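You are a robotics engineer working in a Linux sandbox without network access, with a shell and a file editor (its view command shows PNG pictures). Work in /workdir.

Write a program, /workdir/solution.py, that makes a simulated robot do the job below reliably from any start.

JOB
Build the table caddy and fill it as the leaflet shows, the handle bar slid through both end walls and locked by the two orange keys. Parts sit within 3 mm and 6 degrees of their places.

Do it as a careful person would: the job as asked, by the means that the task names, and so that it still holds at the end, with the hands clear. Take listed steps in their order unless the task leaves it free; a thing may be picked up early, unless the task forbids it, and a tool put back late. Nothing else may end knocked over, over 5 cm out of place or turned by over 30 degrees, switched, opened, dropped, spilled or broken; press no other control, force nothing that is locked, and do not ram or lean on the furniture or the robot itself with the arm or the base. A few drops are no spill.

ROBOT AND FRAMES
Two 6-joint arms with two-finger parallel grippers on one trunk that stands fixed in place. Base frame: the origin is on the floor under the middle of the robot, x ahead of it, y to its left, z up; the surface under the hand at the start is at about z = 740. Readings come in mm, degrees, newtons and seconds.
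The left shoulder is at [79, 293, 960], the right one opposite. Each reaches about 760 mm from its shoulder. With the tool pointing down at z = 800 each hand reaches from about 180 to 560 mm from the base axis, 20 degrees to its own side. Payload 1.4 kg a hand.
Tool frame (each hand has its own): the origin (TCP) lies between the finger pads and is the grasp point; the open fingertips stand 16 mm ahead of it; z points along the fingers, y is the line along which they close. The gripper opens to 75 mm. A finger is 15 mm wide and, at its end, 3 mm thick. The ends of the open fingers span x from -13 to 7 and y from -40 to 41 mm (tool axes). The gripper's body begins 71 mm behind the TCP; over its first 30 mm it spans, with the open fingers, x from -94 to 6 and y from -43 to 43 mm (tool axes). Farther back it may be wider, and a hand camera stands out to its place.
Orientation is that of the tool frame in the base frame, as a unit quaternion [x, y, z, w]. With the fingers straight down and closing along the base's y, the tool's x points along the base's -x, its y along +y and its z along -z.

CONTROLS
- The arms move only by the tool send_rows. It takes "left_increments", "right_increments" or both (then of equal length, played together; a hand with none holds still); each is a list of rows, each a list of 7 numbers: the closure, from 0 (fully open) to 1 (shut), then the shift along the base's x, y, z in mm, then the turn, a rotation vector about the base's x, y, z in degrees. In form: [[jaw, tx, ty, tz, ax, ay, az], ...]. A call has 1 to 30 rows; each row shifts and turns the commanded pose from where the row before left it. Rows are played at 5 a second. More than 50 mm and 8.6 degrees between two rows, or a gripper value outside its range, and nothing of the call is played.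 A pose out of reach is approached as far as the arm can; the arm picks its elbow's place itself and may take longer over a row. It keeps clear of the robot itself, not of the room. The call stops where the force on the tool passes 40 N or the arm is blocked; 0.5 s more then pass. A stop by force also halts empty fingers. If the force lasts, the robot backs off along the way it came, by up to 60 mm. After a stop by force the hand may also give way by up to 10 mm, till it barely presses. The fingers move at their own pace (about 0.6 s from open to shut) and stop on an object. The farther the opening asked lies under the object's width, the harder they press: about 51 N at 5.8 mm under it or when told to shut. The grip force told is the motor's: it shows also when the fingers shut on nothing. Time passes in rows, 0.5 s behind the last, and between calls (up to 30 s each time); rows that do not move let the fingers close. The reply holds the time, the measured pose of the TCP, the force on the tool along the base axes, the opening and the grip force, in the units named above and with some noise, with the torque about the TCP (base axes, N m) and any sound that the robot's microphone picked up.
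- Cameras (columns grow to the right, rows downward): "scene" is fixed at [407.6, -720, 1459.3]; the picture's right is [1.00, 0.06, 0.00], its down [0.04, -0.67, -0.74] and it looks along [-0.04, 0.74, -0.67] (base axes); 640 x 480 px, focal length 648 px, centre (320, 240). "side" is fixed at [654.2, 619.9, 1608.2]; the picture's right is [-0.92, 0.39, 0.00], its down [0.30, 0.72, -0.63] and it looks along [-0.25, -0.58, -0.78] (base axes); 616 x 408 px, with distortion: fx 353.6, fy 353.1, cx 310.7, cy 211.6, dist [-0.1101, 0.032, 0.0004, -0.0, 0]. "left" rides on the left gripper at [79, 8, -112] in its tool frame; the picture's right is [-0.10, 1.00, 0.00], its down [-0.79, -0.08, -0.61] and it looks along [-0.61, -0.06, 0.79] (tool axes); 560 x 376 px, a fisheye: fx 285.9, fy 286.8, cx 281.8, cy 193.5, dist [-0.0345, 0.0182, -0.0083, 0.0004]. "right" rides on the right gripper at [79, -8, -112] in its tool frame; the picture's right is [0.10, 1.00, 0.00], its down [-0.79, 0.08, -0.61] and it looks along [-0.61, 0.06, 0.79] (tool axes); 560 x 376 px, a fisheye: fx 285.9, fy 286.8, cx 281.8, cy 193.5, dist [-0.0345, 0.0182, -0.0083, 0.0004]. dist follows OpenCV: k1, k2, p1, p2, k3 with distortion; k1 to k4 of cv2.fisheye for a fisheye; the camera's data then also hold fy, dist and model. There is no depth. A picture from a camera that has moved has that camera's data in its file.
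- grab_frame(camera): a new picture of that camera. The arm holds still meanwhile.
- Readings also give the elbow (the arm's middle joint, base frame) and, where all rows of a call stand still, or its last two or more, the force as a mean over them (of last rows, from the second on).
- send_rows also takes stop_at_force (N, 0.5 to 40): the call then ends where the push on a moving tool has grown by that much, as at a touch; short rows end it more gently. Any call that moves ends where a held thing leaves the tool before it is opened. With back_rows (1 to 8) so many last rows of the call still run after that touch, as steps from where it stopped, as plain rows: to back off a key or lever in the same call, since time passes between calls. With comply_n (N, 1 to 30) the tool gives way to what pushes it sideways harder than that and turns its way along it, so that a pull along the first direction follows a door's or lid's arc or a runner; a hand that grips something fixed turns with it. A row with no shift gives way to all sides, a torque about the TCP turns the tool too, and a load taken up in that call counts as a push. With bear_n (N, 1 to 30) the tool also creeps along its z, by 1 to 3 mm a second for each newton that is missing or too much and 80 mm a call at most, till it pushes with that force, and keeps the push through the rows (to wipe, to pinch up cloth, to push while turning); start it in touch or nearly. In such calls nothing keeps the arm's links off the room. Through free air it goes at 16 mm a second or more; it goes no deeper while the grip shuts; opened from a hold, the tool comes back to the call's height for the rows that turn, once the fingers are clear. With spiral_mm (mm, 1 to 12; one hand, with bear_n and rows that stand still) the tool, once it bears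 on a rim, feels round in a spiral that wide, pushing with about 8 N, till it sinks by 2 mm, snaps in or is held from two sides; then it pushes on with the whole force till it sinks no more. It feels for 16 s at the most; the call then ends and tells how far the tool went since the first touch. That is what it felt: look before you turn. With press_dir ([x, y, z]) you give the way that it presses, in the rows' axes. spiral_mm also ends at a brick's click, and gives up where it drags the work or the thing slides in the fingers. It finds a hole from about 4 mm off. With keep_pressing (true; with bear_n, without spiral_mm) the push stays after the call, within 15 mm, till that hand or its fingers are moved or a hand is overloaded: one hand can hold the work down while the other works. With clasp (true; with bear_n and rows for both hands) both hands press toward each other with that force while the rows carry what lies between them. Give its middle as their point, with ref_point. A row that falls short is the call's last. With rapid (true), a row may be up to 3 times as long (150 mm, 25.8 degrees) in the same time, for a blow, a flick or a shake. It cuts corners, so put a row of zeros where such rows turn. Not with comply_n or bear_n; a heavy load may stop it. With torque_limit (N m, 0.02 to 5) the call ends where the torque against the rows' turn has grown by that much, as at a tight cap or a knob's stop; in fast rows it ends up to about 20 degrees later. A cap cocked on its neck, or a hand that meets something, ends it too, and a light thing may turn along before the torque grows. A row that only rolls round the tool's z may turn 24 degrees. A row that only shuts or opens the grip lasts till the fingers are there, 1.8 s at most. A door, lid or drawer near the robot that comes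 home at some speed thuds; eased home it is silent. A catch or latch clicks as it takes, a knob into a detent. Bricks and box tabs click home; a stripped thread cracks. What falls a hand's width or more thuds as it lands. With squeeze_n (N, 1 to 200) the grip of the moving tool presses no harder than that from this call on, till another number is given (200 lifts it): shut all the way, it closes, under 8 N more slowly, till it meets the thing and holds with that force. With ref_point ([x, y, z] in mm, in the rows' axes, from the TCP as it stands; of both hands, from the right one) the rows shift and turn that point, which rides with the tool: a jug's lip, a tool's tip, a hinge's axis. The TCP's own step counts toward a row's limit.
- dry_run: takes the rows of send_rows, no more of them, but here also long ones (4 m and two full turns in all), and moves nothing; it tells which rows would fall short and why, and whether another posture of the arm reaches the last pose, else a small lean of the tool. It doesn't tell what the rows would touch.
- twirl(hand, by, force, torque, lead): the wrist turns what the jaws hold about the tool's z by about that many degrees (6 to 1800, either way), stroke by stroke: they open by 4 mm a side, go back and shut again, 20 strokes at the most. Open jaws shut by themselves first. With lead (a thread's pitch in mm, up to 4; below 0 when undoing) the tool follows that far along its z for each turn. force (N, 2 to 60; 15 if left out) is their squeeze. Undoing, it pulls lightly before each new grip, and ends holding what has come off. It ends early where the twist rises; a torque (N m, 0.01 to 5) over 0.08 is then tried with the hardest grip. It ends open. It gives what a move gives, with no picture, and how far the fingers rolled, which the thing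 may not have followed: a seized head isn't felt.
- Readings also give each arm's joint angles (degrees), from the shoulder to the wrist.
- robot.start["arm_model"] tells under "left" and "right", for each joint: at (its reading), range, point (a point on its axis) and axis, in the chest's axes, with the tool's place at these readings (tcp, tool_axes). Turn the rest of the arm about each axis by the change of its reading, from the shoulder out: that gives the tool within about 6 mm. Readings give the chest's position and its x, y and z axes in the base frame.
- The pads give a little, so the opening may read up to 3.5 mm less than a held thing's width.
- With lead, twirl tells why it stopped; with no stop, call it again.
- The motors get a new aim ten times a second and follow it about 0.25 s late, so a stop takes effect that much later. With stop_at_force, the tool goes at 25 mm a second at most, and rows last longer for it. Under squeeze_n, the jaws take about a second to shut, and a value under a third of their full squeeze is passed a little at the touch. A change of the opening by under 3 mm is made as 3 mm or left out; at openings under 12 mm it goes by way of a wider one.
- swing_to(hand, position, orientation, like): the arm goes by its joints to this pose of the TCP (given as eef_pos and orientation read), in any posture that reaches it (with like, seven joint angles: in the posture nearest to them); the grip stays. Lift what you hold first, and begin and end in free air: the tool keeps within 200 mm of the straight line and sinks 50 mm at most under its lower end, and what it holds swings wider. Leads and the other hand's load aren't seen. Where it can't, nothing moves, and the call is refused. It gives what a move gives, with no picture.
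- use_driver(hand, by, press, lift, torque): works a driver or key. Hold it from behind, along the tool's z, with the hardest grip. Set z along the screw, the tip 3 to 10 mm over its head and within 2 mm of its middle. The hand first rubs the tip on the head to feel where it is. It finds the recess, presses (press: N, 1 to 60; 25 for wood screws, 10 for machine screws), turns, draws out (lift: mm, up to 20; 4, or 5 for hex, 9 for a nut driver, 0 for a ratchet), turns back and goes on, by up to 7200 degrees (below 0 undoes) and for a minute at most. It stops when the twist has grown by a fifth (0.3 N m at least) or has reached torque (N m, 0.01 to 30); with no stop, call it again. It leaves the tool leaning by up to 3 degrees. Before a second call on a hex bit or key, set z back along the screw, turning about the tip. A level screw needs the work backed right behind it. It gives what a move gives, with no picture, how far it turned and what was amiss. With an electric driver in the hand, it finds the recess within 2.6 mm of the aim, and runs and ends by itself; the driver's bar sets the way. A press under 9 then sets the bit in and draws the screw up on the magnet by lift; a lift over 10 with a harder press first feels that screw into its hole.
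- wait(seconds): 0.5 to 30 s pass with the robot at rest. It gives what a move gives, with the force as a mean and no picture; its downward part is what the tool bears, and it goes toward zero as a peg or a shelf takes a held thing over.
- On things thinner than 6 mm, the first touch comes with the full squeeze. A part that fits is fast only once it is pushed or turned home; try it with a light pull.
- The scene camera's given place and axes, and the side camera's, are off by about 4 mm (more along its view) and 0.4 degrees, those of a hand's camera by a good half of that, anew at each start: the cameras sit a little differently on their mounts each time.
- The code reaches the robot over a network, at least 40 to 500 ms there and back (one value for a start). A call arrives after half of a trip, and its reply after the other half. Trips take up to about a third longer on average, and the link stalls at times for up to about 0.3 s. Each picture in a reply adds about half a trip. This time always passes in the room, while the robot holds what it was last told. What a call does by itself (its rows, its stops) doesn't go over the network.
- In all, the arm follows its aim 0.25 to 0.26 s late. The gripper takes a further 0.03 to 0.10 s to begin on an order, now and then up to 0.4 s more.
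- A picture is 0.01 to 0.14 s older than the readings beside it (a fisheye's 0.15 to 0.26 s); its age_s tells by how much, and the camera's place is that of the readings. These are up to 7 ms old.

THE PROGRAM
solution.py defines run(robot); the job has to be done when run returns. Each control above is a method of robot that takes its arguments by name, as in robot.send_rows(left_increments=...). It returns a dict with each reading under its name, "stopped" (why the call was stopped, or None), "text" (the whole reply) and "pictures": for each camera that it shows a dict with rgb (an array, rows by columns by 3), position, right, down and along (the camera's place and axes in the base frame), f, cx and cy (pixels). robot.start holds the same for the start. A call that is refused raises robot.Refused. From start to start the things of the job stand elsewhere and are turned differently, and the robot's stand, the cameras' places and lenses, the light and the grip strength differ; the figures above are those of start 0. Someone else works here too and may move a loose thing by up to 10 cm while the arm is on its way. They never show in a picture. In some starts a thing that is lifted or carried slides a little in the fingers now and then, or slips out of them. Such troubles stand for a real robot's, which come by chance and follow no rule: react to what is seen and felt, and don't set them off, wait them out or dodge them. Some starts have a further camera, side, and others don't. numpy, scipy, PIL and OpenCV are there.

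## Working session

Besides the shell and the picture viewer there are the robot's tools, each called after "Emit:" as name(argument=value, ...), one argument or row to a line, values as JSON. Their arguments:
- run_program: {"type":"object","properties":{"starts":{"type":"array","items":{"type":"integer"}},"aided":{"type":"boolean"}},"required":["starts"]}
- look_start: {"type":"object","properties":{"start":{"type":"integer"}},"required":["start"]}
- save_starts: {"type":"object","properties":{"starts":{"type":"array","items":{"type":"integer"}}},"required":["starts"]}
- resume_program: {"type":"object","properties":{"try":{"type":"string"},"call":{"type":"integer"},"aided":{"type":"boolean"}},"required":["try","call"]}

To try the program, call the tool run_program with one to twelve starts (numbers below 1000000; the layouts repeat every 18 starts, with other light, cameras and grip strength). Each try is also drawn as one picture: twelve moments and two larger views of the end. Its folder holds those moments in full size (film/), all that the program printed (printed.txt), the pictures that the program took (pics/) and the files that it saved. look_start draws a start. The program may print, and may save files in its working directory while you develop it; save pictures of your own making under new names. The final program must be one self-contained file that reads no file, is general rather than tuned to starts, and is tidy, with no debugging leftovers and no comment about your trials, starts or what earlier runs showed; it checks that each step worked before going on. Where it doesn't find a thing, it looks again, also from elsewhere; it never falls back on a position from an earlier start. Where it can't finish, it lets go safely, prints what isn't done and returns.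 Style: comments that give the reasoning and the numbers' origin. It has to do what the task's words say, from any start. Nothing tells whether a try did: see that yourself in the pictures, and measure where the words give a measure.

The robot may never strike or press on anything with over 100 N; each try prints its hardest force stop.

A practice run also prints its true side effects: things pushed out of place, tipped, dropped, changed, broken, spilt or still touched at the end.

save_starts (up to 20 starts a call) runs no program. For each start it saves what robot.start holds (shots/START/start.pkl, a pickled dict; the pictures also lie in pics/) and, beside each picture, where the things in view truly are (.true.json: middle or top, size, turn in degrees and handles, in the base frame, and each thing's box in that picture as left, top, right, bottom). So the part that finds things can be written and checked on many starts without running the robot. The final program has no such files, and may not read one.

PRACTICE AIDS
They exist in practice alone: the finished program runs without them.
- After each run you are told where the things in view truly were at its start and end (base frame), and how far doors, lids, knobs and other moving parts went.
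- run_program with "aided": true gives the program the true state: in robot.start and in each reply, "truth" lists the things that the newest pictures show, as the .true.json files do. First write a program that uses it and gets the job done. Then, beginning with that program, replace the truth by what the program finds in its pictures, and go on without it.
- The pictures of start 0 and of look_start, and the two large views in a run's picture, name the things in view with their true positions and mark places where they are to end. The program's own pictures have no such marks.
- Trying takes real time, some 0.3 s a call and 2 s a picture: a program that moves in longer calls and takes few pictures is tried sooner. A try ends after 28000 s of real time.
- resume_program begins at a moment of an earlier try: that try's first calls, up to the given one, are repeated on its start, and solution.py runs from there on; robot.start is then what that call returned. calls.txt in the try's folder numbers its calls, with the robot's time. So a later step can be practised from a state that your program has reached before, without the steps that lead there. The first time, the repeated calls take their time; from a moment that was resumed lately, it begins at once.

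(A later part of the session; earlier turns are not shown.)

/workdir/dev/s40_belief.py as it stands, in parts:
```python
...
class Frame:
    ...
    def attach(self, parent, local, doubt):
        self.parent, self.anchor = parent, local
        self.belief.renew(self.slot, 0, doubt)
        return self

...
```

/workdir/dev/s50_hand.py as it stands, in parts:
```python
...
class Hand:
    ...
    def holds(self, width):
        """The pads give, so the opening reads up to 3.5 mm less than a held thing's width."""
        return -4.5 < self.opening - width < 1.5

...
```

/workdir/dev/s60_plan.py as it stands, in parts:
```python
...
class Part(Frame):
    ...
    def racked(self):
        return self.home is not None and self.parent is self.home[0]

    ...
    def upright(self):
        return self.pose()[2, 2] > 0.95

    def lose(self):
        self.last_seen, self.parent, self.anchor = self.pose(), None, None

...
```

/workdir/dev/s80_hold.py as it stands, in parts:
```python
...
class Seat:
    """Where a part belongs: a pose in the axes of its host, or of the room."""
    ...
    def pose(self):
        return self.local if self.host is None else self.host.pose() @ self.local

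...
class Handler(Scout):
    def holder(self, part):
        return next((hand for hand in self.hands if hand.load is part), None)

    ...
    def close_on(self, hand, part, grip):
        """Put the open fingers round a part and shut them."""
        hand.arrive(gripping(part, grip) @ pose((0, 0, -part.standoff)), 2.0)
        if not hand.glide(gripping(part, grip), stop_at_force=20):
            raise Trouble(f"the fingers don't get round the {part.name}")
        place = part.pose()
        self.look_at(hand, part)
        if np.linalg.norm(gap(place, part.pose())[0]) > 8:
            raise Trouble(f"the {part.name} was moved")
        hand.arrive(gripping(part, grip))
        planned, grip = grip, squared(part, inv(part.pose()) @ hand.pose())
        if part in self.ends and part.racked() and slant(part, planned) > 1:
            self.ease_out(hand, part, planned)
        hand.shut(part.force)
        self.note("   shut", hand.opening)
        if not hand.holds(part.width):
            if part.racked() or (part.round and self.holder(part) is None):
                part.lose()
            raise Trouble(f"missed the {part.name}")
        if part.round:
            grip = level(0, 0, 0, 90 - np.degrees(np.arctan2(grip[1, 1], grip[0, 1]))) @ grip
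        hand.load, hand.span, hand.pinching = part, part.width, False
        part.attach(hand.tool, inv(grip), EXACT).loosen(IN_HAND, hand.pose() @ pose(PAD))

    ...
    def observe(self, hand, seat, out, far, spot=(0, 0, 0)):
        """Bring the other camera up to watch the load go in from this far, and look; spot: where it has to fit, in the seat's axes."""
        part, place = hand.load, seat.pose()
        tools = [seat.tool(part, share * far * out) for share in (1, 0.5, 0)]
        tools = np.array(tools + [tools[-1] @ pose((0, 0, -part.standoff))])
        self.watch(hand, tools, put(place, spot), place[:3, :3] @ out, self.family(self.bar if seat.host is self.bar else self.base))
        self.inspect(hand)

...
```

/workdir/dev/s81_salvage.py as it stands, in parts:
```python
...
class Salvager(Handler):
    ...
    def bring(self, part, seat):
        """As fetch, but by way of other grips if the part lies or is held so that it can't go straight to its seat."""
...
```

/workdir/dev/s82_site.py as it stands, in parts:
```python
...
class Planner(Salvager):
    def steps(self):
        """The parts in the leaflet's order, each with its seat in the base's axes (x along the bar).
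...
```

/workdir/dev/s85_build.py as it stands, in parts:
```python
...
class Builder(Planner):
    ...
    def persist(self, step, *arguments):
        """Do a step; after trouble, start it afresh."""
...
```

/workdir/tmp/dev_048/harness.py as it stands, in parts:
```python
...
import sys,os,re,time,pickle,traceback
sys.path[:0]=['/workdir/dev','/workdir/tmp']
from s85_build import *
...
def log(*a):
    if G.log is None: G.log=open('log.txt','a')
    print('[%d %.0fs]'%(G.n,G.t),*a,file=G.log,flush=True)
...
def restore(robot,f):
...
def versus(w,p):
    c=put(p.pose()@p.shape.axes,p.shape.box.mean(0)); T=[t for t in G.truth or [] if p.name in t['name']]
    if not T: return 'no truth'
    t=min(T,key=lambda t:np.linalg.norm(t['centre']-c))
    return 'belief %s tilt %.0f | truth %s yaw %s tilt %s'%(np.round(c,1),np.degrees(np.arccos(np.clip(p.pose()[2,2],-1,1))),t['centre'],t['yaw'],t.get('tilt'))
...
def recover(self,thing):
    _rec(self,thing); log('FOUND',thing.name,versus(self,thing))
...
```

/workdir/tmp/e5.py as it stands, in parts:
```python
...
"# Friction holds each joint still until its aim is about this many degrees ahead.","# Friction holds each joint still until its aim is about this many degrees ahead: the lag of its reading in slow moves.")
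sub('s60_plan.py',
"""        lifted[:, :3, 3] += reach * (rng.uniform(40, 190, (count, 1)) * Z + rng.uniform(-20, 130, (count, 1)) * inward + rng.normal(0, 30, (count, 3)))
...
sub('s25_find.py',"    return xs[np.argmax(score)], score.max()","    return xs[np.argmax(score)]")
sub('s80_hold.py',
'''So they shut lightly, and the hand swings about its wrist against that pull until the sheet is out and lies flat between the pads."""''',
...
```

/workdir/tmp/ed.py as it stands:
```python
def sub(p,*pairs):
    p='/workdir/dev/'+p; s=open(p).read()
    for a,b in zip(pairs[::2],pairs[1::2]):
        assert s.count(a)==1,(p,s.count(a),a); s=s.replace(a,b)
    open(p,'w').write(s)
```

Emit:
run_program(
  starts=[20,21,22,23],
  aided=true,
)

```text
start 20: the program ran to its end; ended at 1756 s after 860 calls; force stops 0; side effects: none; picture: runs/049_start20/film.png
truly, at the start (base frame, mm): caddy base middle [353.0, 31.0, 746.0], turned 130.0 degrees; side wall middle [475.0, 250.0, 778.0], turned -90.0 degrees; side wall middle [565.0, 250.0, 778.0], turned -90.0 degrees; tabbed divider middle [520.0, 250.0, 778.0], turned -90.0 degrees; cross divider middle [475.0, -155.0, 770.0], turned -90.0 degrees; end wall middle [520.0, -155.0, 815.0], turned -90.0 degrees; end wall middle [565.0, -155.0, 815.0], turned -90.0 degrees; handle bar middle [375.0, -130.0, 758.0], turned -90.0 degrees; orange key middle [413.0, -295.0, 770.0], turned -90.0 degrees; orange key middle [457.0, -295.0, 770.0], turned -90.0 degrees; salt shaker middle [546.0, 404.0, 780.0], turned 41.0 degrees; pepper shaker middle [622.0, 245.0, 780.0], turned 137.0 degrees; sauce bottle middle [357.0, 231.0, 791.0], turned 12.0 degrees; mustard bottle middle [398.0, 323.0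, 791.0], turned -6.0 degrees; leaflet middle [708.0, -44.0, 873.0], turned -83.0 degrees
truly, at the end (base frame, mm): caddy base middle [353.0, 31.0, 746.0], turned 130.0 degrees; side wall middle [475.0, 250.0, 778.0], turned -90.0 degrees; side wall middle [565.0, 250.0, 778.0], turned -90.0 degrees; tabbed divider middle [520.0, 250.0, 778.0], turned -90.0 degrees; cross divider middle [475.0, -155.0, 770.0], turned -90.0 degrees; end wall middle [520.0, -155.0, 815.0], turned -90.0 degrees; end wall middle [565.0, -155.0, 815.0], turned -90.0 degrees; handle bar middle [375.0, -130.0, 758.0], turned -90.0 degrees; orange key middle [413.0, -295.0, 770.0], turned -90.0 degrees; orange key middle [457.0, -295.0, 770.0], turned -90.0 degrees; salt shaker middle [294.0, -182.0, 781.0], turned -106.0 degrees; pepper shaker middle [686.0, 148.0, 764.0], turned 55.0 degrees; sauce bottle middle [320.0, 252.0, 791.0], turned 71.0 degrees; mustard bottle middle [319.0, -280.0, 791.0], turned -113.0 degrees; red letter v middle [415.0, -540.0, 783.0], turned -90.0 degrees; red letter i middle [475.0, -540.0, 783.0], turned -90.0 degrees

start 21: the program ran to its end; ended at 1204 s after 446 calls; force stops 0; side effects: none; picture: runs/049_start21/film.png
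truly, at the start (base frame, mm): caddy base middle [480.0, 111.0, 746.0], turned -34.0 degrees; side wall middle [525.0, 300.0, 778.0], turned -90.0 degrees; side wall middle [615.0, 300.0, 778.0], turned -90.0 degrees; tabbed divider middle [570.0, 300.0, 778.0], turned -90.0 degrees; cross divider middle [525.0, -105.0, 770.0], turned -90.0 degrees; end wall middle [570.0, -105.0, 815.0], turned -90.0 degrees; end wall middle [615.0, -105.0, 815.0], turned -90.0 degrees; handle bar middle [425.0, -80.0, 758.0], turned -90.0 degrees; orange key middle [463.0, -245.0, 770.0], turned -90.0 degrees; orange key middle [507.0, -245.0, 770.0], turned -90.0 degrees; salt shaker middle [652.0, 84.0, 780.0], turned 158.0 degrees; pepper shaker middle [417.0, 509.0, 780.0], turned 44.0 degrees; sauce bottle middle [627.0, 473.0, 791.0], turned -154.0 degrees; mustard bottle middle [433.0, 304.0, 791.0], turned -62.0 degrees; red letter v middle [465.0, -490.0, 783.0], turned -90.0 degrees; red letter s middle [465.0, -550.0, 783.0], turned -90.0 degrees
truly, at the end (base frame, mm): caddy base middle [480.0, 112.0, 746.0], turned -34.0 degrees; side wall middle [525.0, 301.0, 778.0], turned -90.0 degrees; side wall middle [615.0, 300.0, 778.0], turned -90.0 degrees; tabbed divider middle [570.0, 300.0, 778.0], turned -90.0 degrees; cross divider middle [525.0, -105.0, 770.0], turned -90.0 degrees; end wall middle [570.0, -105.0, 815.0], turned -90.0 degrees; end wall middle [615.0, -105.0, 815.0], turned -90.0 degrees; handle bar middle [425.0, -172.0, 753.0], turned -92.0 degrees; orange key middle [463.0, -245.0, 770.0], turned -90.0 degrees; orange key middle [507.0, -245.0, 770.0], turned -90.0 degrees; salt shaker middle [397.0, 93.0, 773.0], turned 168.0 degrees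; pepper shaker middle [345.0, -61.0, 781.0], turned 116.0 degrees; sauce bottle middle [403.0, 316.0, 791.0], turned -82.0 degrees; mustard bottle middle [131.0, 166.0, 67.0], turned 144.0 degrees; red letter v middle [465.0, -490.0, 783.0], turned -90.0 degrees

start 22: the program ran to its end; ended at 579 s after 303 calls; force stops 0; side effects: none; picture: runs/049_start22/film.png
truly, at the start (base frame, mm): caddy base middle [339.0, 6.0, 746.0], turned 180.0 degrees; side wall middle [425.0, 200.0, 778.0], turned -90.0 degrees; side wall middle [515.0, 200.0, 778.0], turned -90.0 degrees; tabbed divider middle [470.0, 200.0, 778.0], turned -90.0 degrees; cross divider middle [425.0, -205.0, 770.0], turned -90.0 degrees; end wall middle [470.0, -205.0, 815.0], turned -90.0 degrees; end wall middle [515.0, -205.0, 815.0], turned -90.0 degrees; handle bar middle [325.0, -180.0, 758.0], turned -90.0 degrees; orange key middle [363.0, -345.0, 770.0], turned -90.0 degrees; orange key middle [407.0, -345.0, 770.0], turned -90.0 degrees; salt shaker middle [255.0, 154.0, 780.0], turned 157.0 degrees; pepper shaker middle [354.0, 388.0, 780.0], turned 112.0 degrees; sauce bottle middle [256.0, 274.0, 791.0], turned 112.0 degrees; mustard bottle middle [429.0, 376.0, 791.0], turned -60.0 degrees; leaflet middle [723.0, 84.0, 873.0], turned -96.0 degrees
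truly, at the end (base frame, mm): caddy base middle [339.0, 6.0, 746.0], turned 180.0 degrees; side wall middle [425.0, 200.0, 778.0], turned -90.0 degrees; side wall middle [515.0, 200.0, 778.0], turned -90.0 degrees; tabbed divider middle [470.0, 200.0, 778.0], turned -90.0 degrees; cross divider middle [425.0, -205.0, 770.0], turned -90.0 degrees; end wall middle [470.0, -205.0, 815.0], turned -90.0 degrees; end wall middle [515.0, -205.0, 815.0], turned -90.0 degrees; handle bar middle [325.0, -180.0, 758.0], turned -90.0 degrees; orange key middle [363.0, -345.0, 770.0], turned -90.0 degrees; orange key middle [407.0, -345.0, 770.0], turned -90.0 degrees; salt shaker middle [334.0, 232.0, 781.0], turned -173.0 degrees; pepper shaker middle [250.0, 209.0, 781.0], turned 89.0 degrees; sauce bottle middle [513.0, -49.0, 791.0], turned 108.0 degrees; mustard bottle middle [245.0, -186.0, 791.0], turned -1.0 degrees

start 23: the program ran to its end; ended at 585 s after 300 calls; force stops 0; side effects: none; picture: runs/049_start23/film.png
truly, at the start (base frame, mm): caddy base middle [488.0, 89.0, 746.0], turned 88.0 degrees; side wall middle [425.0, 300.0, 778.0], turned -90.0 degrees; side wall middle [515.0, 300.0, 778.0], turned -90.0 degrees; tabbed divider middle [470.0, 300.0, 778.0], turned -90.0 degrees; cross divider middle [425.0, -105.0, 770.0], turned -90.0 degrees; end wall middle [470.0, -105.0, 815.0], turned -90.0 degrees; end wall middle [515.0, -105.0, 815.0], turned -90.0 degrees; handle bar middle [325.0, -80.0, 758.0], turned -90.0 degrees; orange key middle [363.0, -245.0, 770.0], turned -90.0 degrees; orange key middle [407.0, -245.0, 770.0], turned -90.0 degrees; salt shaker middle [319.0, 196.0, 780.0], turned 36.0 degrees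; pepper shaker middle [288.0, 388.0, 780.0], turned 34.0 degrees; sauce bottle middle [323.0, 79.0, 791.0], turned -144.0 degrees; mustard bottle middle [345.0, 312.0, 791.0], turned 61.0 degrees; red letter v middle [365.0, -490.0, 783.0], turned -90.0 degrees; red letter i middle [425.0, -490.0, 783.0], turned -90.0 degrees
truly, at the end (base frame, mm): caddy base middle [488.0, 89.0, 746.0], turned 88.0 degrees; side wall middle [425.0, 300.0, 778.0], turned -90.0 degrees; side wall middle [515.0, 300.0, 778.0], turned -90.0 degrees; tabbed divider middle [470.0, 300.0, 778.0], turned -90.0 degrees; cross divider middle [425.0, -105.0, 770.0], turned -90.0 degrees; end wall middle [470.0, -105.0, 815.0], turned -90.0 degrees; end wall middle [515.0, -105.0, 815.0], turned -90.0 degrees; handle bar middle [325.0, -80.0, 758.0], turned -90.0 degrees; orange key middle [363.0, -245.0, 770.0], turned -90.0 degrees; orange key middle [407.0, -245.0, 770.0], turned -90.0 degrees; salt shaker middle [334.0, 253.0, 781.0], turned 44.0 degrees; pepper shaker middle [239.0, 42.0, 781.0], turned 160.0 degrees; sauce bottle middle [266.0, 128.0, 791.0], turned -65.0 degrees; mustard bottle middle [235.0, -69.0, 791.0], turned 129.0 degrees; leaflet middle [764.0, 100.0, 873.0], turned -90.0 degrees
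```

```bash
cd /workdir; for s in 20 21 22 23; do echo == $s; grep -hE "DROP|FOUND|TROUBLE|hand over|lay down|SALVAGED|GAVE UP|Error|real" runs/049_start$s/log.txt | cut -c1-150 | sed 's/ F \[.*//' ; done
```

```text
== 20
[29 52s] DROP salt shaker row 4 of 23
[30 55s] TROUBLE the salt shaker slipped out of the fingers
[54 90s] FOUND salt shaker belief [576.8 414.6 759.2] tilt 88 | truth [589.0, 429.0, 761.0] yaw -43.0 tilt 90
[66 125s] TROUBLE missed the salt shaker
[91 162s] FOUND salt shaker belief [581.2 436.5 760.3] tilt 91 | truth [581.0, 439.0, 761.0] yaw -48.0 tilt 90
[100 193s] hand over left [-28.39 -19.95 119.13  37.83  40.23  61.16] [ 0.    0.   82.45] [ 0.  0. -1.]
[124 245s] SALVAGED belief [314.8  31.4 849.6] tilt 0 | truth [312.0, 34.0, 850.0] yaw -171.0 tilt 1
[145 281s] DROP pepper shaker row 4 of 20
[146 283s] TROUBLE the pepper shaker slipped out of the fingers
[210 403s] FOUND pepper shaker belief [480.3 267.6 763.8] tilt 92 | truth [686.0, 148.0, 764.0] yaw 55.0 tilt 90
[222 438s] TROUBLE missed the pepper shaker
[286 559s] TROUBLE can't find the pepper shaker
[350 688s] TROUBLE can't find the pepper shaker
[414 818s] TROUBLE can't find the pepper shaker
[478 949s] TROUBLE can't find the pepper shaker
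[542 1084s] FOUND pepper shaker belief [485.3 266.  779.2] tilt 93 | truth [686.0, 148.0, 764.0] yaw 55.0 tilt 90
[586 1180s] FOUND pepper shaker belief [485.4 263.  780.7] tilt 91 | truth [686.0, 148.0, 764.0] yaw 55.0 tilt 90
[597 1214s] TROUBLE missed the pepper shaker
[642 1298s] FOUND pepper shaker belief [481.6 258.2 768. ] tilt 90 | truth [686.0, 148.0, 764.0] yaw 55.0 tilt 90
[706 1434s] TROUBLE can't find the pepper shaker
[706 1434s] GAVE UP can't find the pepper shaker
[718 1467s] DROP sauce bottle row 1 of 11
[719 1468s] TROUBLE the sauce bottle slipped out of the fingers
[743 1505s] FOUND sauce bottle belief [369.  224.8 790.9] tilt 0 | truth [366.0, 229.0, 791.0] yaw 12.0 tilt 0
[759 1547s] SALVAGED belief [358.9  67.7 859.6] tilt 1 | truth [355.0, 71.0, 860.0] yaw -39.0 tilt 1
[777 1584s] DROP mustard bottle row 4 of 16
[778 1586s] TROUBLE the mustard bottle slipped out of the fingers
[802 1621s] FOUND mustard bottle belief [369.5 267.5 760.8] tilt 89 | truth [367.0, 271.0, 761.0] yaw 48.0 tilt 90
[811 1652s] hand over left [ -8.95  20.49  91.75  75.88  39.91 -77.98] [ 2.19  2.19 91.46] [-0.22 -0.22 -0.95]
[836 1706s] SALVAGED belief [394.3  22.5 862.1] tilt 0 | truth [390.0, 26.0, 862.0] yaw 3.0 tilt 0
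[836 1706s] TROUBLE no good place to lay the mustard bottle
[844 1722s] SALVAGED belief [398.3  25.1 862.8] tilt 0 | truth [393.0, 28.0, 862.0] yaw 2.0 tilt 1
[844 1722s] TROUBLE no good place to lay the mustard bottle
[852 1739s] SALVAGED belief [396.1  22.6 862.2] tilt 0 | truth [391.0, 26.0, 862.0] yaw 2.0 tilt 1
[860 1756s] real 1750 s
== 21
[32 62s] DROP mustard bottle row 4 of 14
[33 64s] TROUBLE the mustard bottle slipped out of the fingers
[97 191s] GAVE UP can't find the mustard bottle
[112 227s] DROP salt shaker row 4 of 16
[113 229s] TROUBLE the salt shaker slipped out of the fingers
[137 269s] FOUND salt shaker belief [618.5 183.9 764.7] tilt 95 | truth [622.0, 197.0, 761.0] yaw 79.0 tilt 90
[146 299s] hand over left [-38.93  14.67 113.35 -38.44  37.7   13.59] [ 1.52 -5.68 80.54] [-0.15  0.57 -0.81]
[162 330s] TROUBLE missed the salt shaker
[164 336s] hand over left [-19.65  10.51 117.37 -12.36  50.6   33.6 ] [ 1.18 -4.39 81.36] [-0.12  0.44 -0.89]
[178 362s] TROUBLE missed the salt shaker
[180 367s] hand over left [-33.39   8.02 103.27  37.05  54.49  29.17] [ 1.18 -4.39 81.36] [-0.12  0.44 -0.89]
[192 391s] TROUBLE missed the salt shaker
[195 398s] hand over left [-28.48  -7.25  99.05  44.49  41.4   44.39] [ 1.52 -5.68 80.54] [-0.15  0.57 -0.81]
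[210 425s] TROUBLE missed the salt shaker
[212 431s] hand over left [-37.32  -2.42 108.21   8.11  50.55  10.06] [ 4.16 -4.16 80.54] [-0.42  0.42 -0.81]
[225 455s] TROUBLE missed the salt shaker
[227 460s] hand over left [-37.26  16.82 102.07  -7.88  54.76  36.92] [ 1.18 -4.39 81.36] [-0.12  0.44 -0.89]
[240 484s] TROUBLE missed the salt shaker
[243 491s] hand over left [-22.22  19.36 106.45  -7.06  55.11  25.12] [ 4.16 -4.16 80.54] [-0.42  0.42 -0.81]
[256 516s] TROUBLE missed the salt shaker
[256 516s] GAVE UP missed the salt shaker
[272 544s] DROP pepper shaker row 6 of 20
[273 546s] TROUBLE the pepper shaker slipped out of the fingers
[297 588s] FOUND pepper shaker belief [402.8 403.2 764.8] tilt 92 | truth [413.0, 418.0, 761.0] yaw 58.0 tilt 90
[315 636s] SALVAGED belief [478.8  61.3 847.2] tilt 0 | truth [487.0, 74.0, 848.0] yaw -83.0 tilt 1
[316 664s] TROUBLE no free way for the left hand
[324 697s] SALVAGED belief [479.3  61.1 850.3] tilt 1 | truth [487.0, 74.0, 851.0] yaw -83.0 tilt 2
[325 725s] TROUBLE no free way for the left hand
[333 761s] SALVAGED belief [479.2  60.8 851.9] tilt 1 | truth [487.0, 73.0, 851.0] yaw -83.0 tilt 1
[334 790s] TROUBLE no free way for the left hand
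[342 829s] SALVAGED belief [479.9  59.8 854.1] tilt 0 | truth [488.0, 72.0, 854.0] yaw -83.0 tilt 1
[343 861s] TROUBLE no free way for the left hand
[351 899s] SALVAGED belief [480.2  61.1 852.3] tilt 1 | truth [488.0, 74.0, 853.0] yaw -83.0 tilt 0
[352 930s] TROUBLE no free way for the left hand
[360 965s] SALVAGED belief [480.2  62.5 849.6] tilt 1 | truth [488.0, 75.0, 850.0] yaw -83.0 tilt 1
[361 994s] TROUBLE no free way for the left hand
[369 1033s] SALVAGED belief [478.4  58.6 849.2] tilt 1 | truth [486.0, 71.0, 850.0] yaw -83.0 tilt 1
[393 1084s] DROP sauce bottle row 2 of 19
[394 1086s] TROUBLE the sauce bottle slipped out of the fingers
[418 1129s] FOUND sauce bottle belief [550.3 428.4 760.6] tilt 90 | truth [560.0, 439.0, 761.0] yaw -69.0 tilt 90
[437 1179s] SALVAGED belief [464.9 138.2 859.9] tilt 0 | truth [473.0, 151.0, 860.0] yaw 50.0 tilt 0
[446 1204s] real 1524 s
== 22
[29 52s] DROP sauce bottle row 4 of 23
[30 54s] TROUBLE the sauce bottle slipped out of the fingers
[54 88s] FOUND sauce bottle belief [314.3 205.5 761.3] tilt 91 | truth [323.0, 204.0, 761.0] yaw 36.0 tilt 90
[73 136s] SALVAGED belief [356.5 -21.2 857.8] tilt 1 | truth [364.0, -22.0, 858.0] yaw 107.0 tilt 2
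[92 175s] DROP mustard bottle row 3 of 23
[93 178s] TROUBLE the mustard bottle slipped out of the fingers
[117 211s] FOUND mustard bottle belief [513.4 365.6 761.1] tilt 90 | truth [523.0, 364.0, 761.0] yaw -88.0 tilt 90
[126 241s] hand over left [-35.86  -0.16 109.03  10.71   1.03  37.37] [ 0.    0.   91.95] [ 0.  0. -1.]
[150 292s] SALVAGED belief [300.4 -20.5 862.5] tilt 1 | truth [307.0, -21.0, 863.0] yaw 74.0 tilt 1
[171 327s] DROP salt shaker row 1 of 12
[172 328s] TROUBLE the salt shaker slipped out of the fingers
[196 363s] FOUND salt shaker belief [251.3 151.2 780.7] tilt 0 | truth [260.0, 150.0, 781.0] yaw 156.0 tilt 0
[217 409s] SALVAGED belief [361.1  37.4 852.9] tilt 0 | truth [368.0, 36.0, 853.0] yaw -113.0 tilt 0
[236 441s] DROP pepper shaker row 5 of 20
[237 443s] TROUBLE the pepper shaker slipped out of the fingers
[261 480s] FOUND pepper shaker belief [439.1 320.8 760.3] tilt 88 | truth [449.0, 320.0, 761.0] yaw 96.0 tilt 90
[271 510s] hand over left [-61.68  -3.74 111.89  -5.11 -21.15  42.72] [ 1.51 -0.4  82.33] [-0.15  0.04 -0.99]
[294 560s] SALVAGED belief [303.6  31.8 851.6] tilt 2 | truth [310.0, 32.0, 851.0] yaw 88.0 tilt 1
[303 579s] real 605 s
== 23
[32 55s] DROP pepper shaker row 7 of 25
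[33 60s] TROUBLE the pepper shaker slipped out of the fingers
[57 94s] FOUND pepper shaker belief [306.2 461.  761.7] tilt 89 | truth [304.0, 468.0, 761.0] yaw 19.0 tilt 90
[76 144s] SALVAGED belief [459.8  58.2 848. ] tilt 0 | truth [459.0, 64.0, 848.0] yaw -171.0 tilt 1
[94 180s] DROP sauce bottle row 4 of 14
[95 181s] TROUBLE the sauce bottle slipped out of the fingers
[119 216s] FOUND sauce bottle belief [358.4 148.2 761.2] tilt 90 | truth [357.0, 153.0, 761.0] yaw 118.0 tilt 90
[128 246s] hand over right [ 26.96  14.85  94.01  24.69 -36.6  -46.91] [-4.39  1.18 90.86] [ 0.44 -0.12 -0.89]
[151 295s] SALVAGED belief [518.5 109.7 863.3] tilt 0 | truth [516.0, 116.0, 863.0] yaw 23.0 tilt 0
[170 333s] DROP mustard bottle row 3 of 22
[171 335s] TROUBLE the mustard bottle slipped out of the fingers
[195 374s] FOUND mustard bottle belief [373.3 270.9 760.8] tilt 90 | truth [371.0, 276.0, 761.0] yaw -17.0 tilt 90
[204 404s] hand over left [ -5.98   5.3  109.23  39.76  61.53 -97.03] [ 2.94 -5.09 90.04] [-0.29  0.51 -0.81]
[230 453s] SALVAGED belief [518.   55.1 861.2] tilt 0 | truth [517.0, 61.0, 861.0] yaw 53.0 tilt 0
[249 486s] DROP salt shaker row 1 of 12
[250 487s] TROUBLE the salt shaker slipped out of the fingers
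[274 525s] FOUND salt shaker belief [329.2 196.4 780.6] tilt 0 | truth [328.0, 201.0, 781.0] yaw 43.0 tilt 0
[292 568s] SALVAGED belief [463.5 112.3 850.7] tilt 0 | truth [461.0, 118.0, 851.0] yaw 42.0 tilt 0
[300 585s] real 586 s
```

```bash
cd /workdir; sed -n '/^\[137/,/^\[180/p' runs/049_start21/log.txt | cut -c1-170 | sed 's/ F \[.*//' ; ls runs/049_start21/ov | sed -n '/^14/,/^17/p' | tr '\n' ' '
```

```text
[137 269s] CHECKPOINT 137 views
[137 269s] TRUTH salt shaker [622 197 761] y79.0 t90; mustard bottle [131 166  67] y144.0 t90;
[137 269s]    guess salt shaker [626.43  71.05 792.09] -20 0.04
[137 269s]    guess salt shaker [627.01  70.24 791.8 ] 69 0.06
[137 269s]    guess salt shaker [649.   172.76 760.04] -178 0.39
[137 269s]    guess salt shaker [564.68  93.36 756.12] -21 0.06
[137 269s]    guess salt shaker [285.68 111.15 758.4 ] 12 0.05
[137 269s]    guess salt shaker [578.11 182.02 768.66] -133 0.47
[137 269s]    guess salt shaker [570.82 137.45 762.07] 36 0.24
[137 269s]    guess salt shaker [569.29  94.3  754.93] 61 0.03
[137 269s] FOUND salt shaker belief [618.5 183.9 764.7] tilt 95 | truth [622.0, 197.0, 761.0] yaw 79.0 tilt 90
[137 269s] salt shaker left [-6.97 -4.02 20.25] [0.75 0.43 0.5 ]
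[141 289s]    slots [5. 0.]
[141 289s]   look l leftra:86 rightr:75 base:79 sidewa:54 tabbed:84 sidewa:84 endwal:87 endwal:82 sauceb:85 saltsh:47 
[143 295s]    shut 40.9
[146 299s]    slots [3. 0.]
[146 299s]   look l leftra:90 rightr:83 base:82 tabbed:94 sidewa:88 endwal:79 sauceb:100 saltsh:57 | ERR salt shaker [-1.1  1.1 -5.8] tilt 90/93
[146 299s] hand over left [-38.93  14.67 113.35 -38.44  37.7   13.59] [ 1.52 -5.68 80.54] [-0.15  0.57 -0.81]
[149 307s]   look l saltsh:60 | ERR salt shaker [ 1.5 -3.9 -3.8] tilt 148/33
[153 313s]   look r rightr:98 keyblo:100 crossd:93 endwal:53 endwal:86 key:100 key:100 saltsh:57 | ERR salt shaker [ 1.6  2.9 -6.3] tilt 148/32
[159 323s]   look r rightr:100 keyblo:94 crossd:96 endwal:56 endwal:85 saltsh:52 key:97 key:97 | ERR salt shaker [ 0.1  2.6 -6.7] tilt 148/31
[162 330s]    shut 40.9
[162 330s] TROUBLE missed the salt shaker
[164 336s] hand over left [-19.65  10.51 117.37 -12.36  50.6   33.6 ] [ 1.18 -4.39 81.36] [-0.12  0.44 -0.89]
[167 340s]   look l keyblo:100 endwal:81 endwal:93 key:81 key:37 saltsh:50 | ERR salt shaker [-0.5  2.6 -6.3] tilt 135/43
[171 347s]    slots [9. 0.]
[171 347s]   look r leftra:96 rightr:99 keyblo:94 base:68 sidewa:68 crossd:98 endwal:49 endwal:85 saltsh:61 handle:83 key:90 key:97 | ERR salt shaker [-0.8  4.9 -5.8] til
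[175 355s]    slots [9. 0.]
[175 355s]   look r leftra:100 rightr:100 base:81 sidewa:43 tabbed:88 crossd:95 endwal:68 endwal:67 saltsh:39 handle:100 | ERR salt shaker [-0.6  4.8 -5.7] tilt 135/44
[178 362s]    shut 40.9
[178 362s] TROUBLE missed the salt shaker
[180 367s] hand over left [-33.39   8.02 103.27  37.05  54.49  29.17] [ 1.18 -4.39 81.36] [-0.12  0.44 -0.89]
141.png 146.png 149.png 153.png 159.png 167.png 171.png 
```

```bash
cd /workdir; export OMP_NUM_THREADS=1; python - <<'E'
import sys; sys.path.insert(0,'/workdir/tmp')
from ed import sub
sub('s80_hold.py',
"""            if part.racked() or (part.round and self.holder(part) is None):
                part.lose()
""","""            if part.round and hand.holds(part.webs[0].width) and (self.holder(part) or not part.upright()):
                part.reverse()   # that was its body: a fallen shaker looks much the same end for end
            elif part.racked() or (part.round and self.holder(part) is None):
                part.lose()
""")
sub('s60_plan.py',
"""    def lose(self):
""","""    def reverse(self):
        middle = self.shape.box.mean(0)
        self.attach(self.parent, self.local() @ pose(middle, rot(X, 180)) @ pose(-middle), np.array([1.5, 1.5, 6, 2, 2, 0]))

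    def lose(self):
""")
E
cat > solution.py <<'E'
import sys; sys.path.insert(0,'/workdir/dev')
from harness import *
@main
def run(robot):
    w=restore(robot,'/workdir/runs/049_start21/ck/137.pk')
    part,local=w.steps()[4]; seat=Seat(w.base,local)
    w.recover(part); p=part.pose(); log('axis',p[:3,2])
    if p[0,2]<0: part.reverse(); log('reversed on purpose')
    def step():
        hand,st,out=w.bring(part,seat)
        w.observe(hand,st,out,part.entry+12); log('SALVAGED',versus(w,part))
    w.bottles[3].last_seen=None
    w.persist(step)
E
```

```text
(no output)
```

Emit:
resume_program(
  try="049_start21",
  call=137,
  aided=true,
)

```text
start 21: the program ran to its end; ended at 541 s after 114 calls; force stops 0; side effects: none; picture: runs/050_start21/film.png
truly, at the start (base frame, mm): caddy base middle [480.0, 111.0, 746.0], turned -34.0 degrees; side wall middle [525.0, 300.0, 778.0], turned -90.0 degrees; side wall middle [615.0, 300.0, 778.0], turned -90.0 degrees; tabbed divider middle [570.0, 300.0, 778.0], turned -90.0 degrees; cross divider middle [525.0, -105.0, 770.0], turned -90.0 degrees; end wall middle [570.0, -105.0, 815.0], turned -90.0 degrees; end wall middle [615.0, -105.0, 815.0], turned -90.0 degrees; handle bar middle [425.0, -80.0, 758.0], turned -90.0 degrees; orange key middle [463.0, -245.0, 770.0], turned -90.0 degrees; orange key middle [507.0, -245.0, 770.0], turned -90.0 degrees; salt shaker middle [652.0, 84.0, 780.0], turned 158.0 degrees; pepper shaker middle [417.0, 509.0, 780.0], turned 44.0 degrees; sauce bottle middle [627.0, 473.0, 791.0], turned -154.0 degrees; mustard bottle middle [433.0, 304.0, 791.0], turned -62.0 degrees; red letter v middle [465.0, -490.0, 783.0], turned -90.0 degrees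; red letter s middle [465.0, -550.0, 783.0], turned -90.0 degrees
truly, at the end (base frame, mm): caddy base middle [480.0, 111.0, 746.0], turned -34.0 degrees; side wall middle [525.0, 301.0, 778.0], turned -90.0 degrees; side wall middle [615.0, 300.0, 778.0], turned -90.0 degrees; tabbed divider middle [570.0, 300.0, 778.0], turned -90.0 degrees; cross divider middle [525.0, -105.0, 770.0], turned -90.0 degrees; end wall middle [570.0, -105.0, 815.0], turned -90.0 degrees; end wall middle [615.0, -105.0, 815.0], turned -90.0 degrees; handle bar middle [425.0, -80.0, 758.0], turned -90.0 degrees; orange key middle [463.0, -245.0, 770.0], turned -90.0 degrees; orange key middle [507.0, -245.0, 770.0], turned -90.0 degrees; salt shaker middle [622.0, 197.0, 761.0], turned 79.0 degrees; pepper shaker middle [417.0, 509.0, 780.0], turned 44.0 degrees; sauce bottle middle [627.0, 473.0, 791.0], turned -154.0 degrees; mustard bottle middle [131.0, 166.0, 67.0], turned 144.0 degrees; red letter v middle [465.0, -490.0, 783.0], turned -90.0 degrees; red letter i middle [525.0, -490.0, 783.0], turned -90.0 degrees
```

```bash
cd /workdir; grep -v "  look\|guess\|slots" runs/050_start21/log.txt | cut -c1-170 | sed 's/ F \[.*//' | tail -40
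```

```text
[157 300s] CHECKPOINT 157 views
[157 300s] TRUTH salt shaker [622 197 761] y79.0 t90; mustard bottle [131 166  67] y144.0 t90;
[157 300s] FOUND salt shaker belief [749.1 104.1 780.7] tilt 83 | truth [622.0, 197.0, 761.0] yaw 79.0 tilt 90
[157 300s] axis [0.29 0.95 0.13]
[157 300s] salt shaker left [-3.75  6.5  28.  ] [ 0.5  -0.87 -0.  ]
[163 327s] TROUBLE the left hand ran into something
[168 340s] salt shaker left [-4.09  7.08 25.31] [ 0.49 -0.85  0.17]
[176 359s]    shut 0.0
[176 359s] TROUBLE missed the salt shaker
[181 372s] salt shaker left [-4.09  7.08 25.31] [ 0.49 -0.85  0.17]
[187 390s]    shut 0.0
[187 390s] TROUBLE missed the salt shaker
[192 403s] salt shaker left [-3.75  6.5  28.  ] [ 0.5  -0.87 -0.  ]
[199 421s]    shut 0.0
[199 421s] TROUBLE missed the salt shaker
[204 434s] salt shaker left [-3.75  6.5  28.  ] [ 0.5  -0.87 -0.  ]
[211 453s]    shut 0.0
[211 453s] TROUBLE missed the salt shaker
[216 466s] salt shaker left [-3.75  6.5  28.  ] [ 0.5  -0.87 -0.  ]
[222 484s]    shut 0.0
[222 484s] TROUBLE missed the salt shaker
[227 497s] salt shaker left [-4.09  7.08 25.31] [ 0.49 -0.85  0.17]
[251 541s] CHECKPOINT 251 views
[251 541s] TRUTH mustard bottle [131 166  67] y144.0 t90;
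[251 541s] FOUND salt shaker belief [792.4 208.6 787.2] tilt 142 | truth [622.0, 197.0, 761.0] yaw 79.0 tilt 90
[251 541s] TROUBLE no way to pick up the salt shaker as it lies
[251 541s] Traceback (most recent call last):
  File "/workdir/dev/harness.py", line 83, in run
    try: body(Proxy(robot))
         ~~~~^^^^^^^^^^^^^^
  File "solution.py", line 13, in run
    w.persist(step)
    ~~~~~~~~~^^^^^^
  File "/workdir/dev/s85_build.py", line 274, in persist
    raise Trouble(reason)
s50_hand.Trouble: no way to pick up the salt shaker as it lies

[251 541s] CHECKPOINT 251 failure
[251 541s] real 414 s
```

```bash
cd /workdir; grep -E "guess|FOUND" runs/050_start21/log.txt | cut -c1-120; echo; for s in 20 21 22 23; do grep -hE "guess (salt|pepp|sauc|must).* -?[0-9]+ [0-9.]+$|FOUND" runs/049_start$s/log.txt | awk '/guess/{s=s" "$NF; next} {print $0 " ||" s; s=""}' | cut -c1-260; done; cat tmp/fl.py
```

```text
[157 300s]    guess salt shaker [764.26 170.29 764.61] 20 0.4
[157 300s]    guess salt shaker [735.34  63.41 777.29] 133 0.47
[157 300s]    guess salt shaker [757.52 168.09 770.13] 31 0.4
[157 300s]    guess salt shaker [777.14 226.95 778.47] 22 0.4
[157 300s]    guess salt shaker [582.43 189.22 752.68] -34 0.3
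[157 300s]    guess salt shaker [633.46  73.67 782.93] -10 0.03
[157 300s]    guess salt shaker [734.23 117.47 790.83] 113 0.42
[157 300s]    guess salt shaker [759.72 133.35 775.8 ] 161 0.39
[157 300s] FOUND salt shaker belief [749.1 104.1 780.7] tilt 83 | truth [622.0, 197.0, 761.0] yaw 79.0 tilt 90
[251 541s]    guess salt shaker [814.12 196.53 814.76] -10 0.45
[251 541s]    guess salt shaker [806.34 190.37 813.  ] -33 0.42
[251 541s]    guess salt shaker [775.09 221.96 754.32] -21 0.39
[251 541s]    guess salt shaker [769.53 155.96 833.06] -20 0.31
[251 541s]    guess salt shaker [798.27 206.63 802.33] 92 0.37
[251 541s]    guess salt shaker [628.02  72.25 790.38] -21 0.06
[251 541s]    guess salt shaker [743.53  61.11 778.6 ] -1 0.4
[251 541s]    guess salt shaker [745.2   61.04 776.54] 158 0.44
[251 541s] FOUND salt shaker belief [792.4 208.6 787.2] tilt 142 | truth [622.0, 197.0, 761.0] yaw 79.0 tilt 90

[54 90s] FOUND salt shaker belief [576.8 414.6 759.2] tilt 88 | truth [589.0, 429.0, 761.0] yaw -43.0 tilt 90 || 0.05 0.52 0.37 0.04 0.06 0.37 0.48 0.42
[91 162s] FOUND salt shaker belief [581.2 436.5 760.3] tilt 91 | truth [581.0, 439.0, 761.0] yaw -48.0 tilt 90 || 0.53 0.53 0.5 0.62 0.52 0.26 0.25 0.29
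[210 403s] FOUND pepper shaker belief [480.3 267.6 763.8] tilt 92 | truth [686.0, 148.0, 764.0] yaw 55.0 tilt 90 || 0.03 0.07 0.02 0.09 0.32 0.07 0.19 0.2 0.02 0.19 0.21 0.03 0.07 0.16 0.03 0.22 0.05 0.03 0.36 0.2 0.28 0.33 0.03 0.02
[542 1084s] FOUND pepper shaker belief [485.3 266.  779.2] tilt 93 | truth [686.0, 148.0, 764.0] yaw 55.0 tilt 90 || 0.03 0.14 0.13 0.13 0.31 0.3 0.13 0.05 0.05 0.05 0.04 0.08 0.06 0.07 0.24 0.3 0.05 0.03 0.04 0.05 0.24 0.26 0.08 0.33 0.04 0.04 0.05 0.06 0.26 
[586 1180s] FOUND pepper shaker belief [485.4 263.  780.7] tilt 91 | truth [686.0, 148.0, 764.0] yaw 55.0 tilt 90 || 0.03 0.05 0.05 0.05 0.05 0.32 0.3 0.25 0.03 0.02 0.4 0.32 0.35 0.37 0.38 0.05
[642 1298s] FOUND pepper shaker belief [481.6 258.2 768. ] tilt 90 | truth [686.0, 148.0, 764.0] yaw 55.0 tilt 90 || 0.05 0.04 0.03 0.18 0.24 0.22 0.24 0.04 0.06 0.03 0.21 0.37 0.04 0.22 0.26 0.09
[743 1505s] FOUND sauce bottle belief [369.  224.8 790.9] tilt 0 | truth [366.0, 229.0, 791.0] yaw 12.0 tilt 0 || 0.04 0.07 0.05 0.08 0.3 0.31 0.03 0.3 0.11 0.33 0.13 0.12 0.1 0.25 0.12 0.05 0.05 0.23 0.06 0.03 0.05 0.01 0.03 0.19 0.6 0.6 0.6 0.61 0.61 0.61 0.
[802 1621s] FOUND mustard bottle belief [369.5 267.5 760.8] tilt 89 | truth [367.0, 271.0, 761.0] yaw 48.0 tilt 90 || 0.65 0.65 0.66 0.66 0.41 0.4 0.68 0.41
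[137 269s] FOUND salt shaker belief [618.5 183.9 764.7] tilt 95 | truth [622.0, 197.0, 761.0] yaw 79.0 tilt 90 || 0.0 0.04 0.06 0.39 0.06 0.05 0.47 0.24 0.03
[297 588s] FOUND pepper shaker belief [402.8 403.2 764.8] tilt 92 | truth [413.0, 418.0, 761.0] yaw 58.0 tilt 90 || 0.66 0.48 0.48 0.66 0.49 0.68 0.46
[418 1129s] FOUND sauce bottle belief [550.3 428.4 760.6] tilt 90 | truth [560.0, 439.0, 761.0] yaw -69.0 tilt 90 || 0.55 0.68 0.68 0.69
[54 88s] FOUND sauce bottle belief [314.3 205.5 761.3] tilt 91 | truth [323.0, 204.0, 761.0] yaw 36.0 tilt 90 || 0.43 0.69 0.42 0.44 0.68 0.68 0.38 0.46
[117 211s] FOUND mustard bottle belief [513.4 365.6 761.1] tilt 90 | truth [523.0, 364.0, 761.0] yaw -88.0 tilt 90 || 0.44 0.44 0.43 0.66 0.66 0.66 0.35
[196 363s] FOUND salt shaker belief [251.3 151.2 780.7] tilt 0 | truth [260.0, 150.0, 781.0] yaw 156.0 tilt 0 || 0.47 0.47 0.48 0.48 0.48 0.48 0.45 0.48
[261 480s] FOUND pepper shaker belief [439.1 320.8 760.3] tilt 88 | truth [449.0, 320.0, 761.0] yaw 96.0 tilt 90 || 0.71 0.55 0.55 0.56
[57 94s] FOUND pepper shaker belief [306.2 461.  761.7] tilt 89 | truth [304.0, 468.0, 761.0] yaw 19.0 tilt 90 || 0.57 0.49 0.58 0.55 0.48 0.46 0.04 0.5
[119 216s] FOUND sauce bottle belief [358.4 148.2 761.2] tilt 90 | truth [357.0, 153.0, 761.0] yaw 118.0 tilt 90 || 0.74 0.42 0.41 0.42 0.17 0.01
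[195 374s] FOUND mustard bottle belief [373.3 270.9 760.8] tilt 90 | truth [371.0, 276.0, 761.0] yaw -17.0 tilt 90 || 0.62 0.64 0.62 0.62 0.54 0.42 0.46 0.37
[274 525s] FOUND salt shaker belief [329.2 196.4 780.6] tilt 0 | truth [328.0, 201.0, 781.0] yaw 43.0 tilt 0 || 0.56 0.57 0.53 0.58 0.56 0.54 0.56 0.58
"""offline test of find_fallen"""
import sys,glob; sys.path[:0]=['/workdir/dev','/workdir/tmp']
from harness import *
import harness as H
H.log=lambda *a: (print('     ',*a) if '-v' in sys.argv else 0)
def load(f):
    w,n=pickle.load(open(f.replace('views',''),'rb')); V,T=pickle.load(open(f,'rb')); G.truth=T; views=[]
    for d in V:
        v=View(d['pic']); v.readings,v.camera=d['readings'],w.cameras[d['name']]; w.recall(v); v.prepare_search(w.robot_bodies()); views.append(v)
    return w,views
def lost(w,f):
    n=int(re.search(r'views(\d+)',f)[1]); L=open(os.path.dirname(f)+'/../log.txt').read()
    name=[m[2] for m in re.finditer(r'\[(\d+) \d+s\] TROUBLE the (.*) slipped',L) if int(m[1])<=n][-1]
    c=[p for p,_ in w.steps() if p.name==name and p.last_seen is not None]
    c=[p for p in c if not p.known()] or c
    return c[-1]
def true_of(w,p):
    others=[put(q.pose()@q.shape.axes,q.shape.box.mean(0)) for q in w.things if q.name==p.name and q is not p and q.known()]
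    T=[t for t in G.truth if p.name in t['name'] and all(np.linalg.norm(t['centre']-o)>20 for o in others)]
    return T[0] if T else None
if __name__=='__main__':
    for f in [a for a in sys.argv[1:] if a[0]!='-']:
        w,views=load(f); p=lost(w,f); t=true_of(w,p); p.parent=p.anchor=None
        if t is None or t['centre'][2]<700: continue
        rng=np.random.default_rng(1)
        if '-real' not in sys.argv: p.last_seen=pose(np.r_[t['centre'][:2]+rng.normal(0,45,2),900])
        t0=time.time(); ok=w.find_fallen(p,views)
        print(f[5:].replace('/ck/views',' '),p.name,versus(w,p) if ok else ('NOT FOUND',t['centre']),'%.0fs'%(time.time()-t0),flush=True)
```

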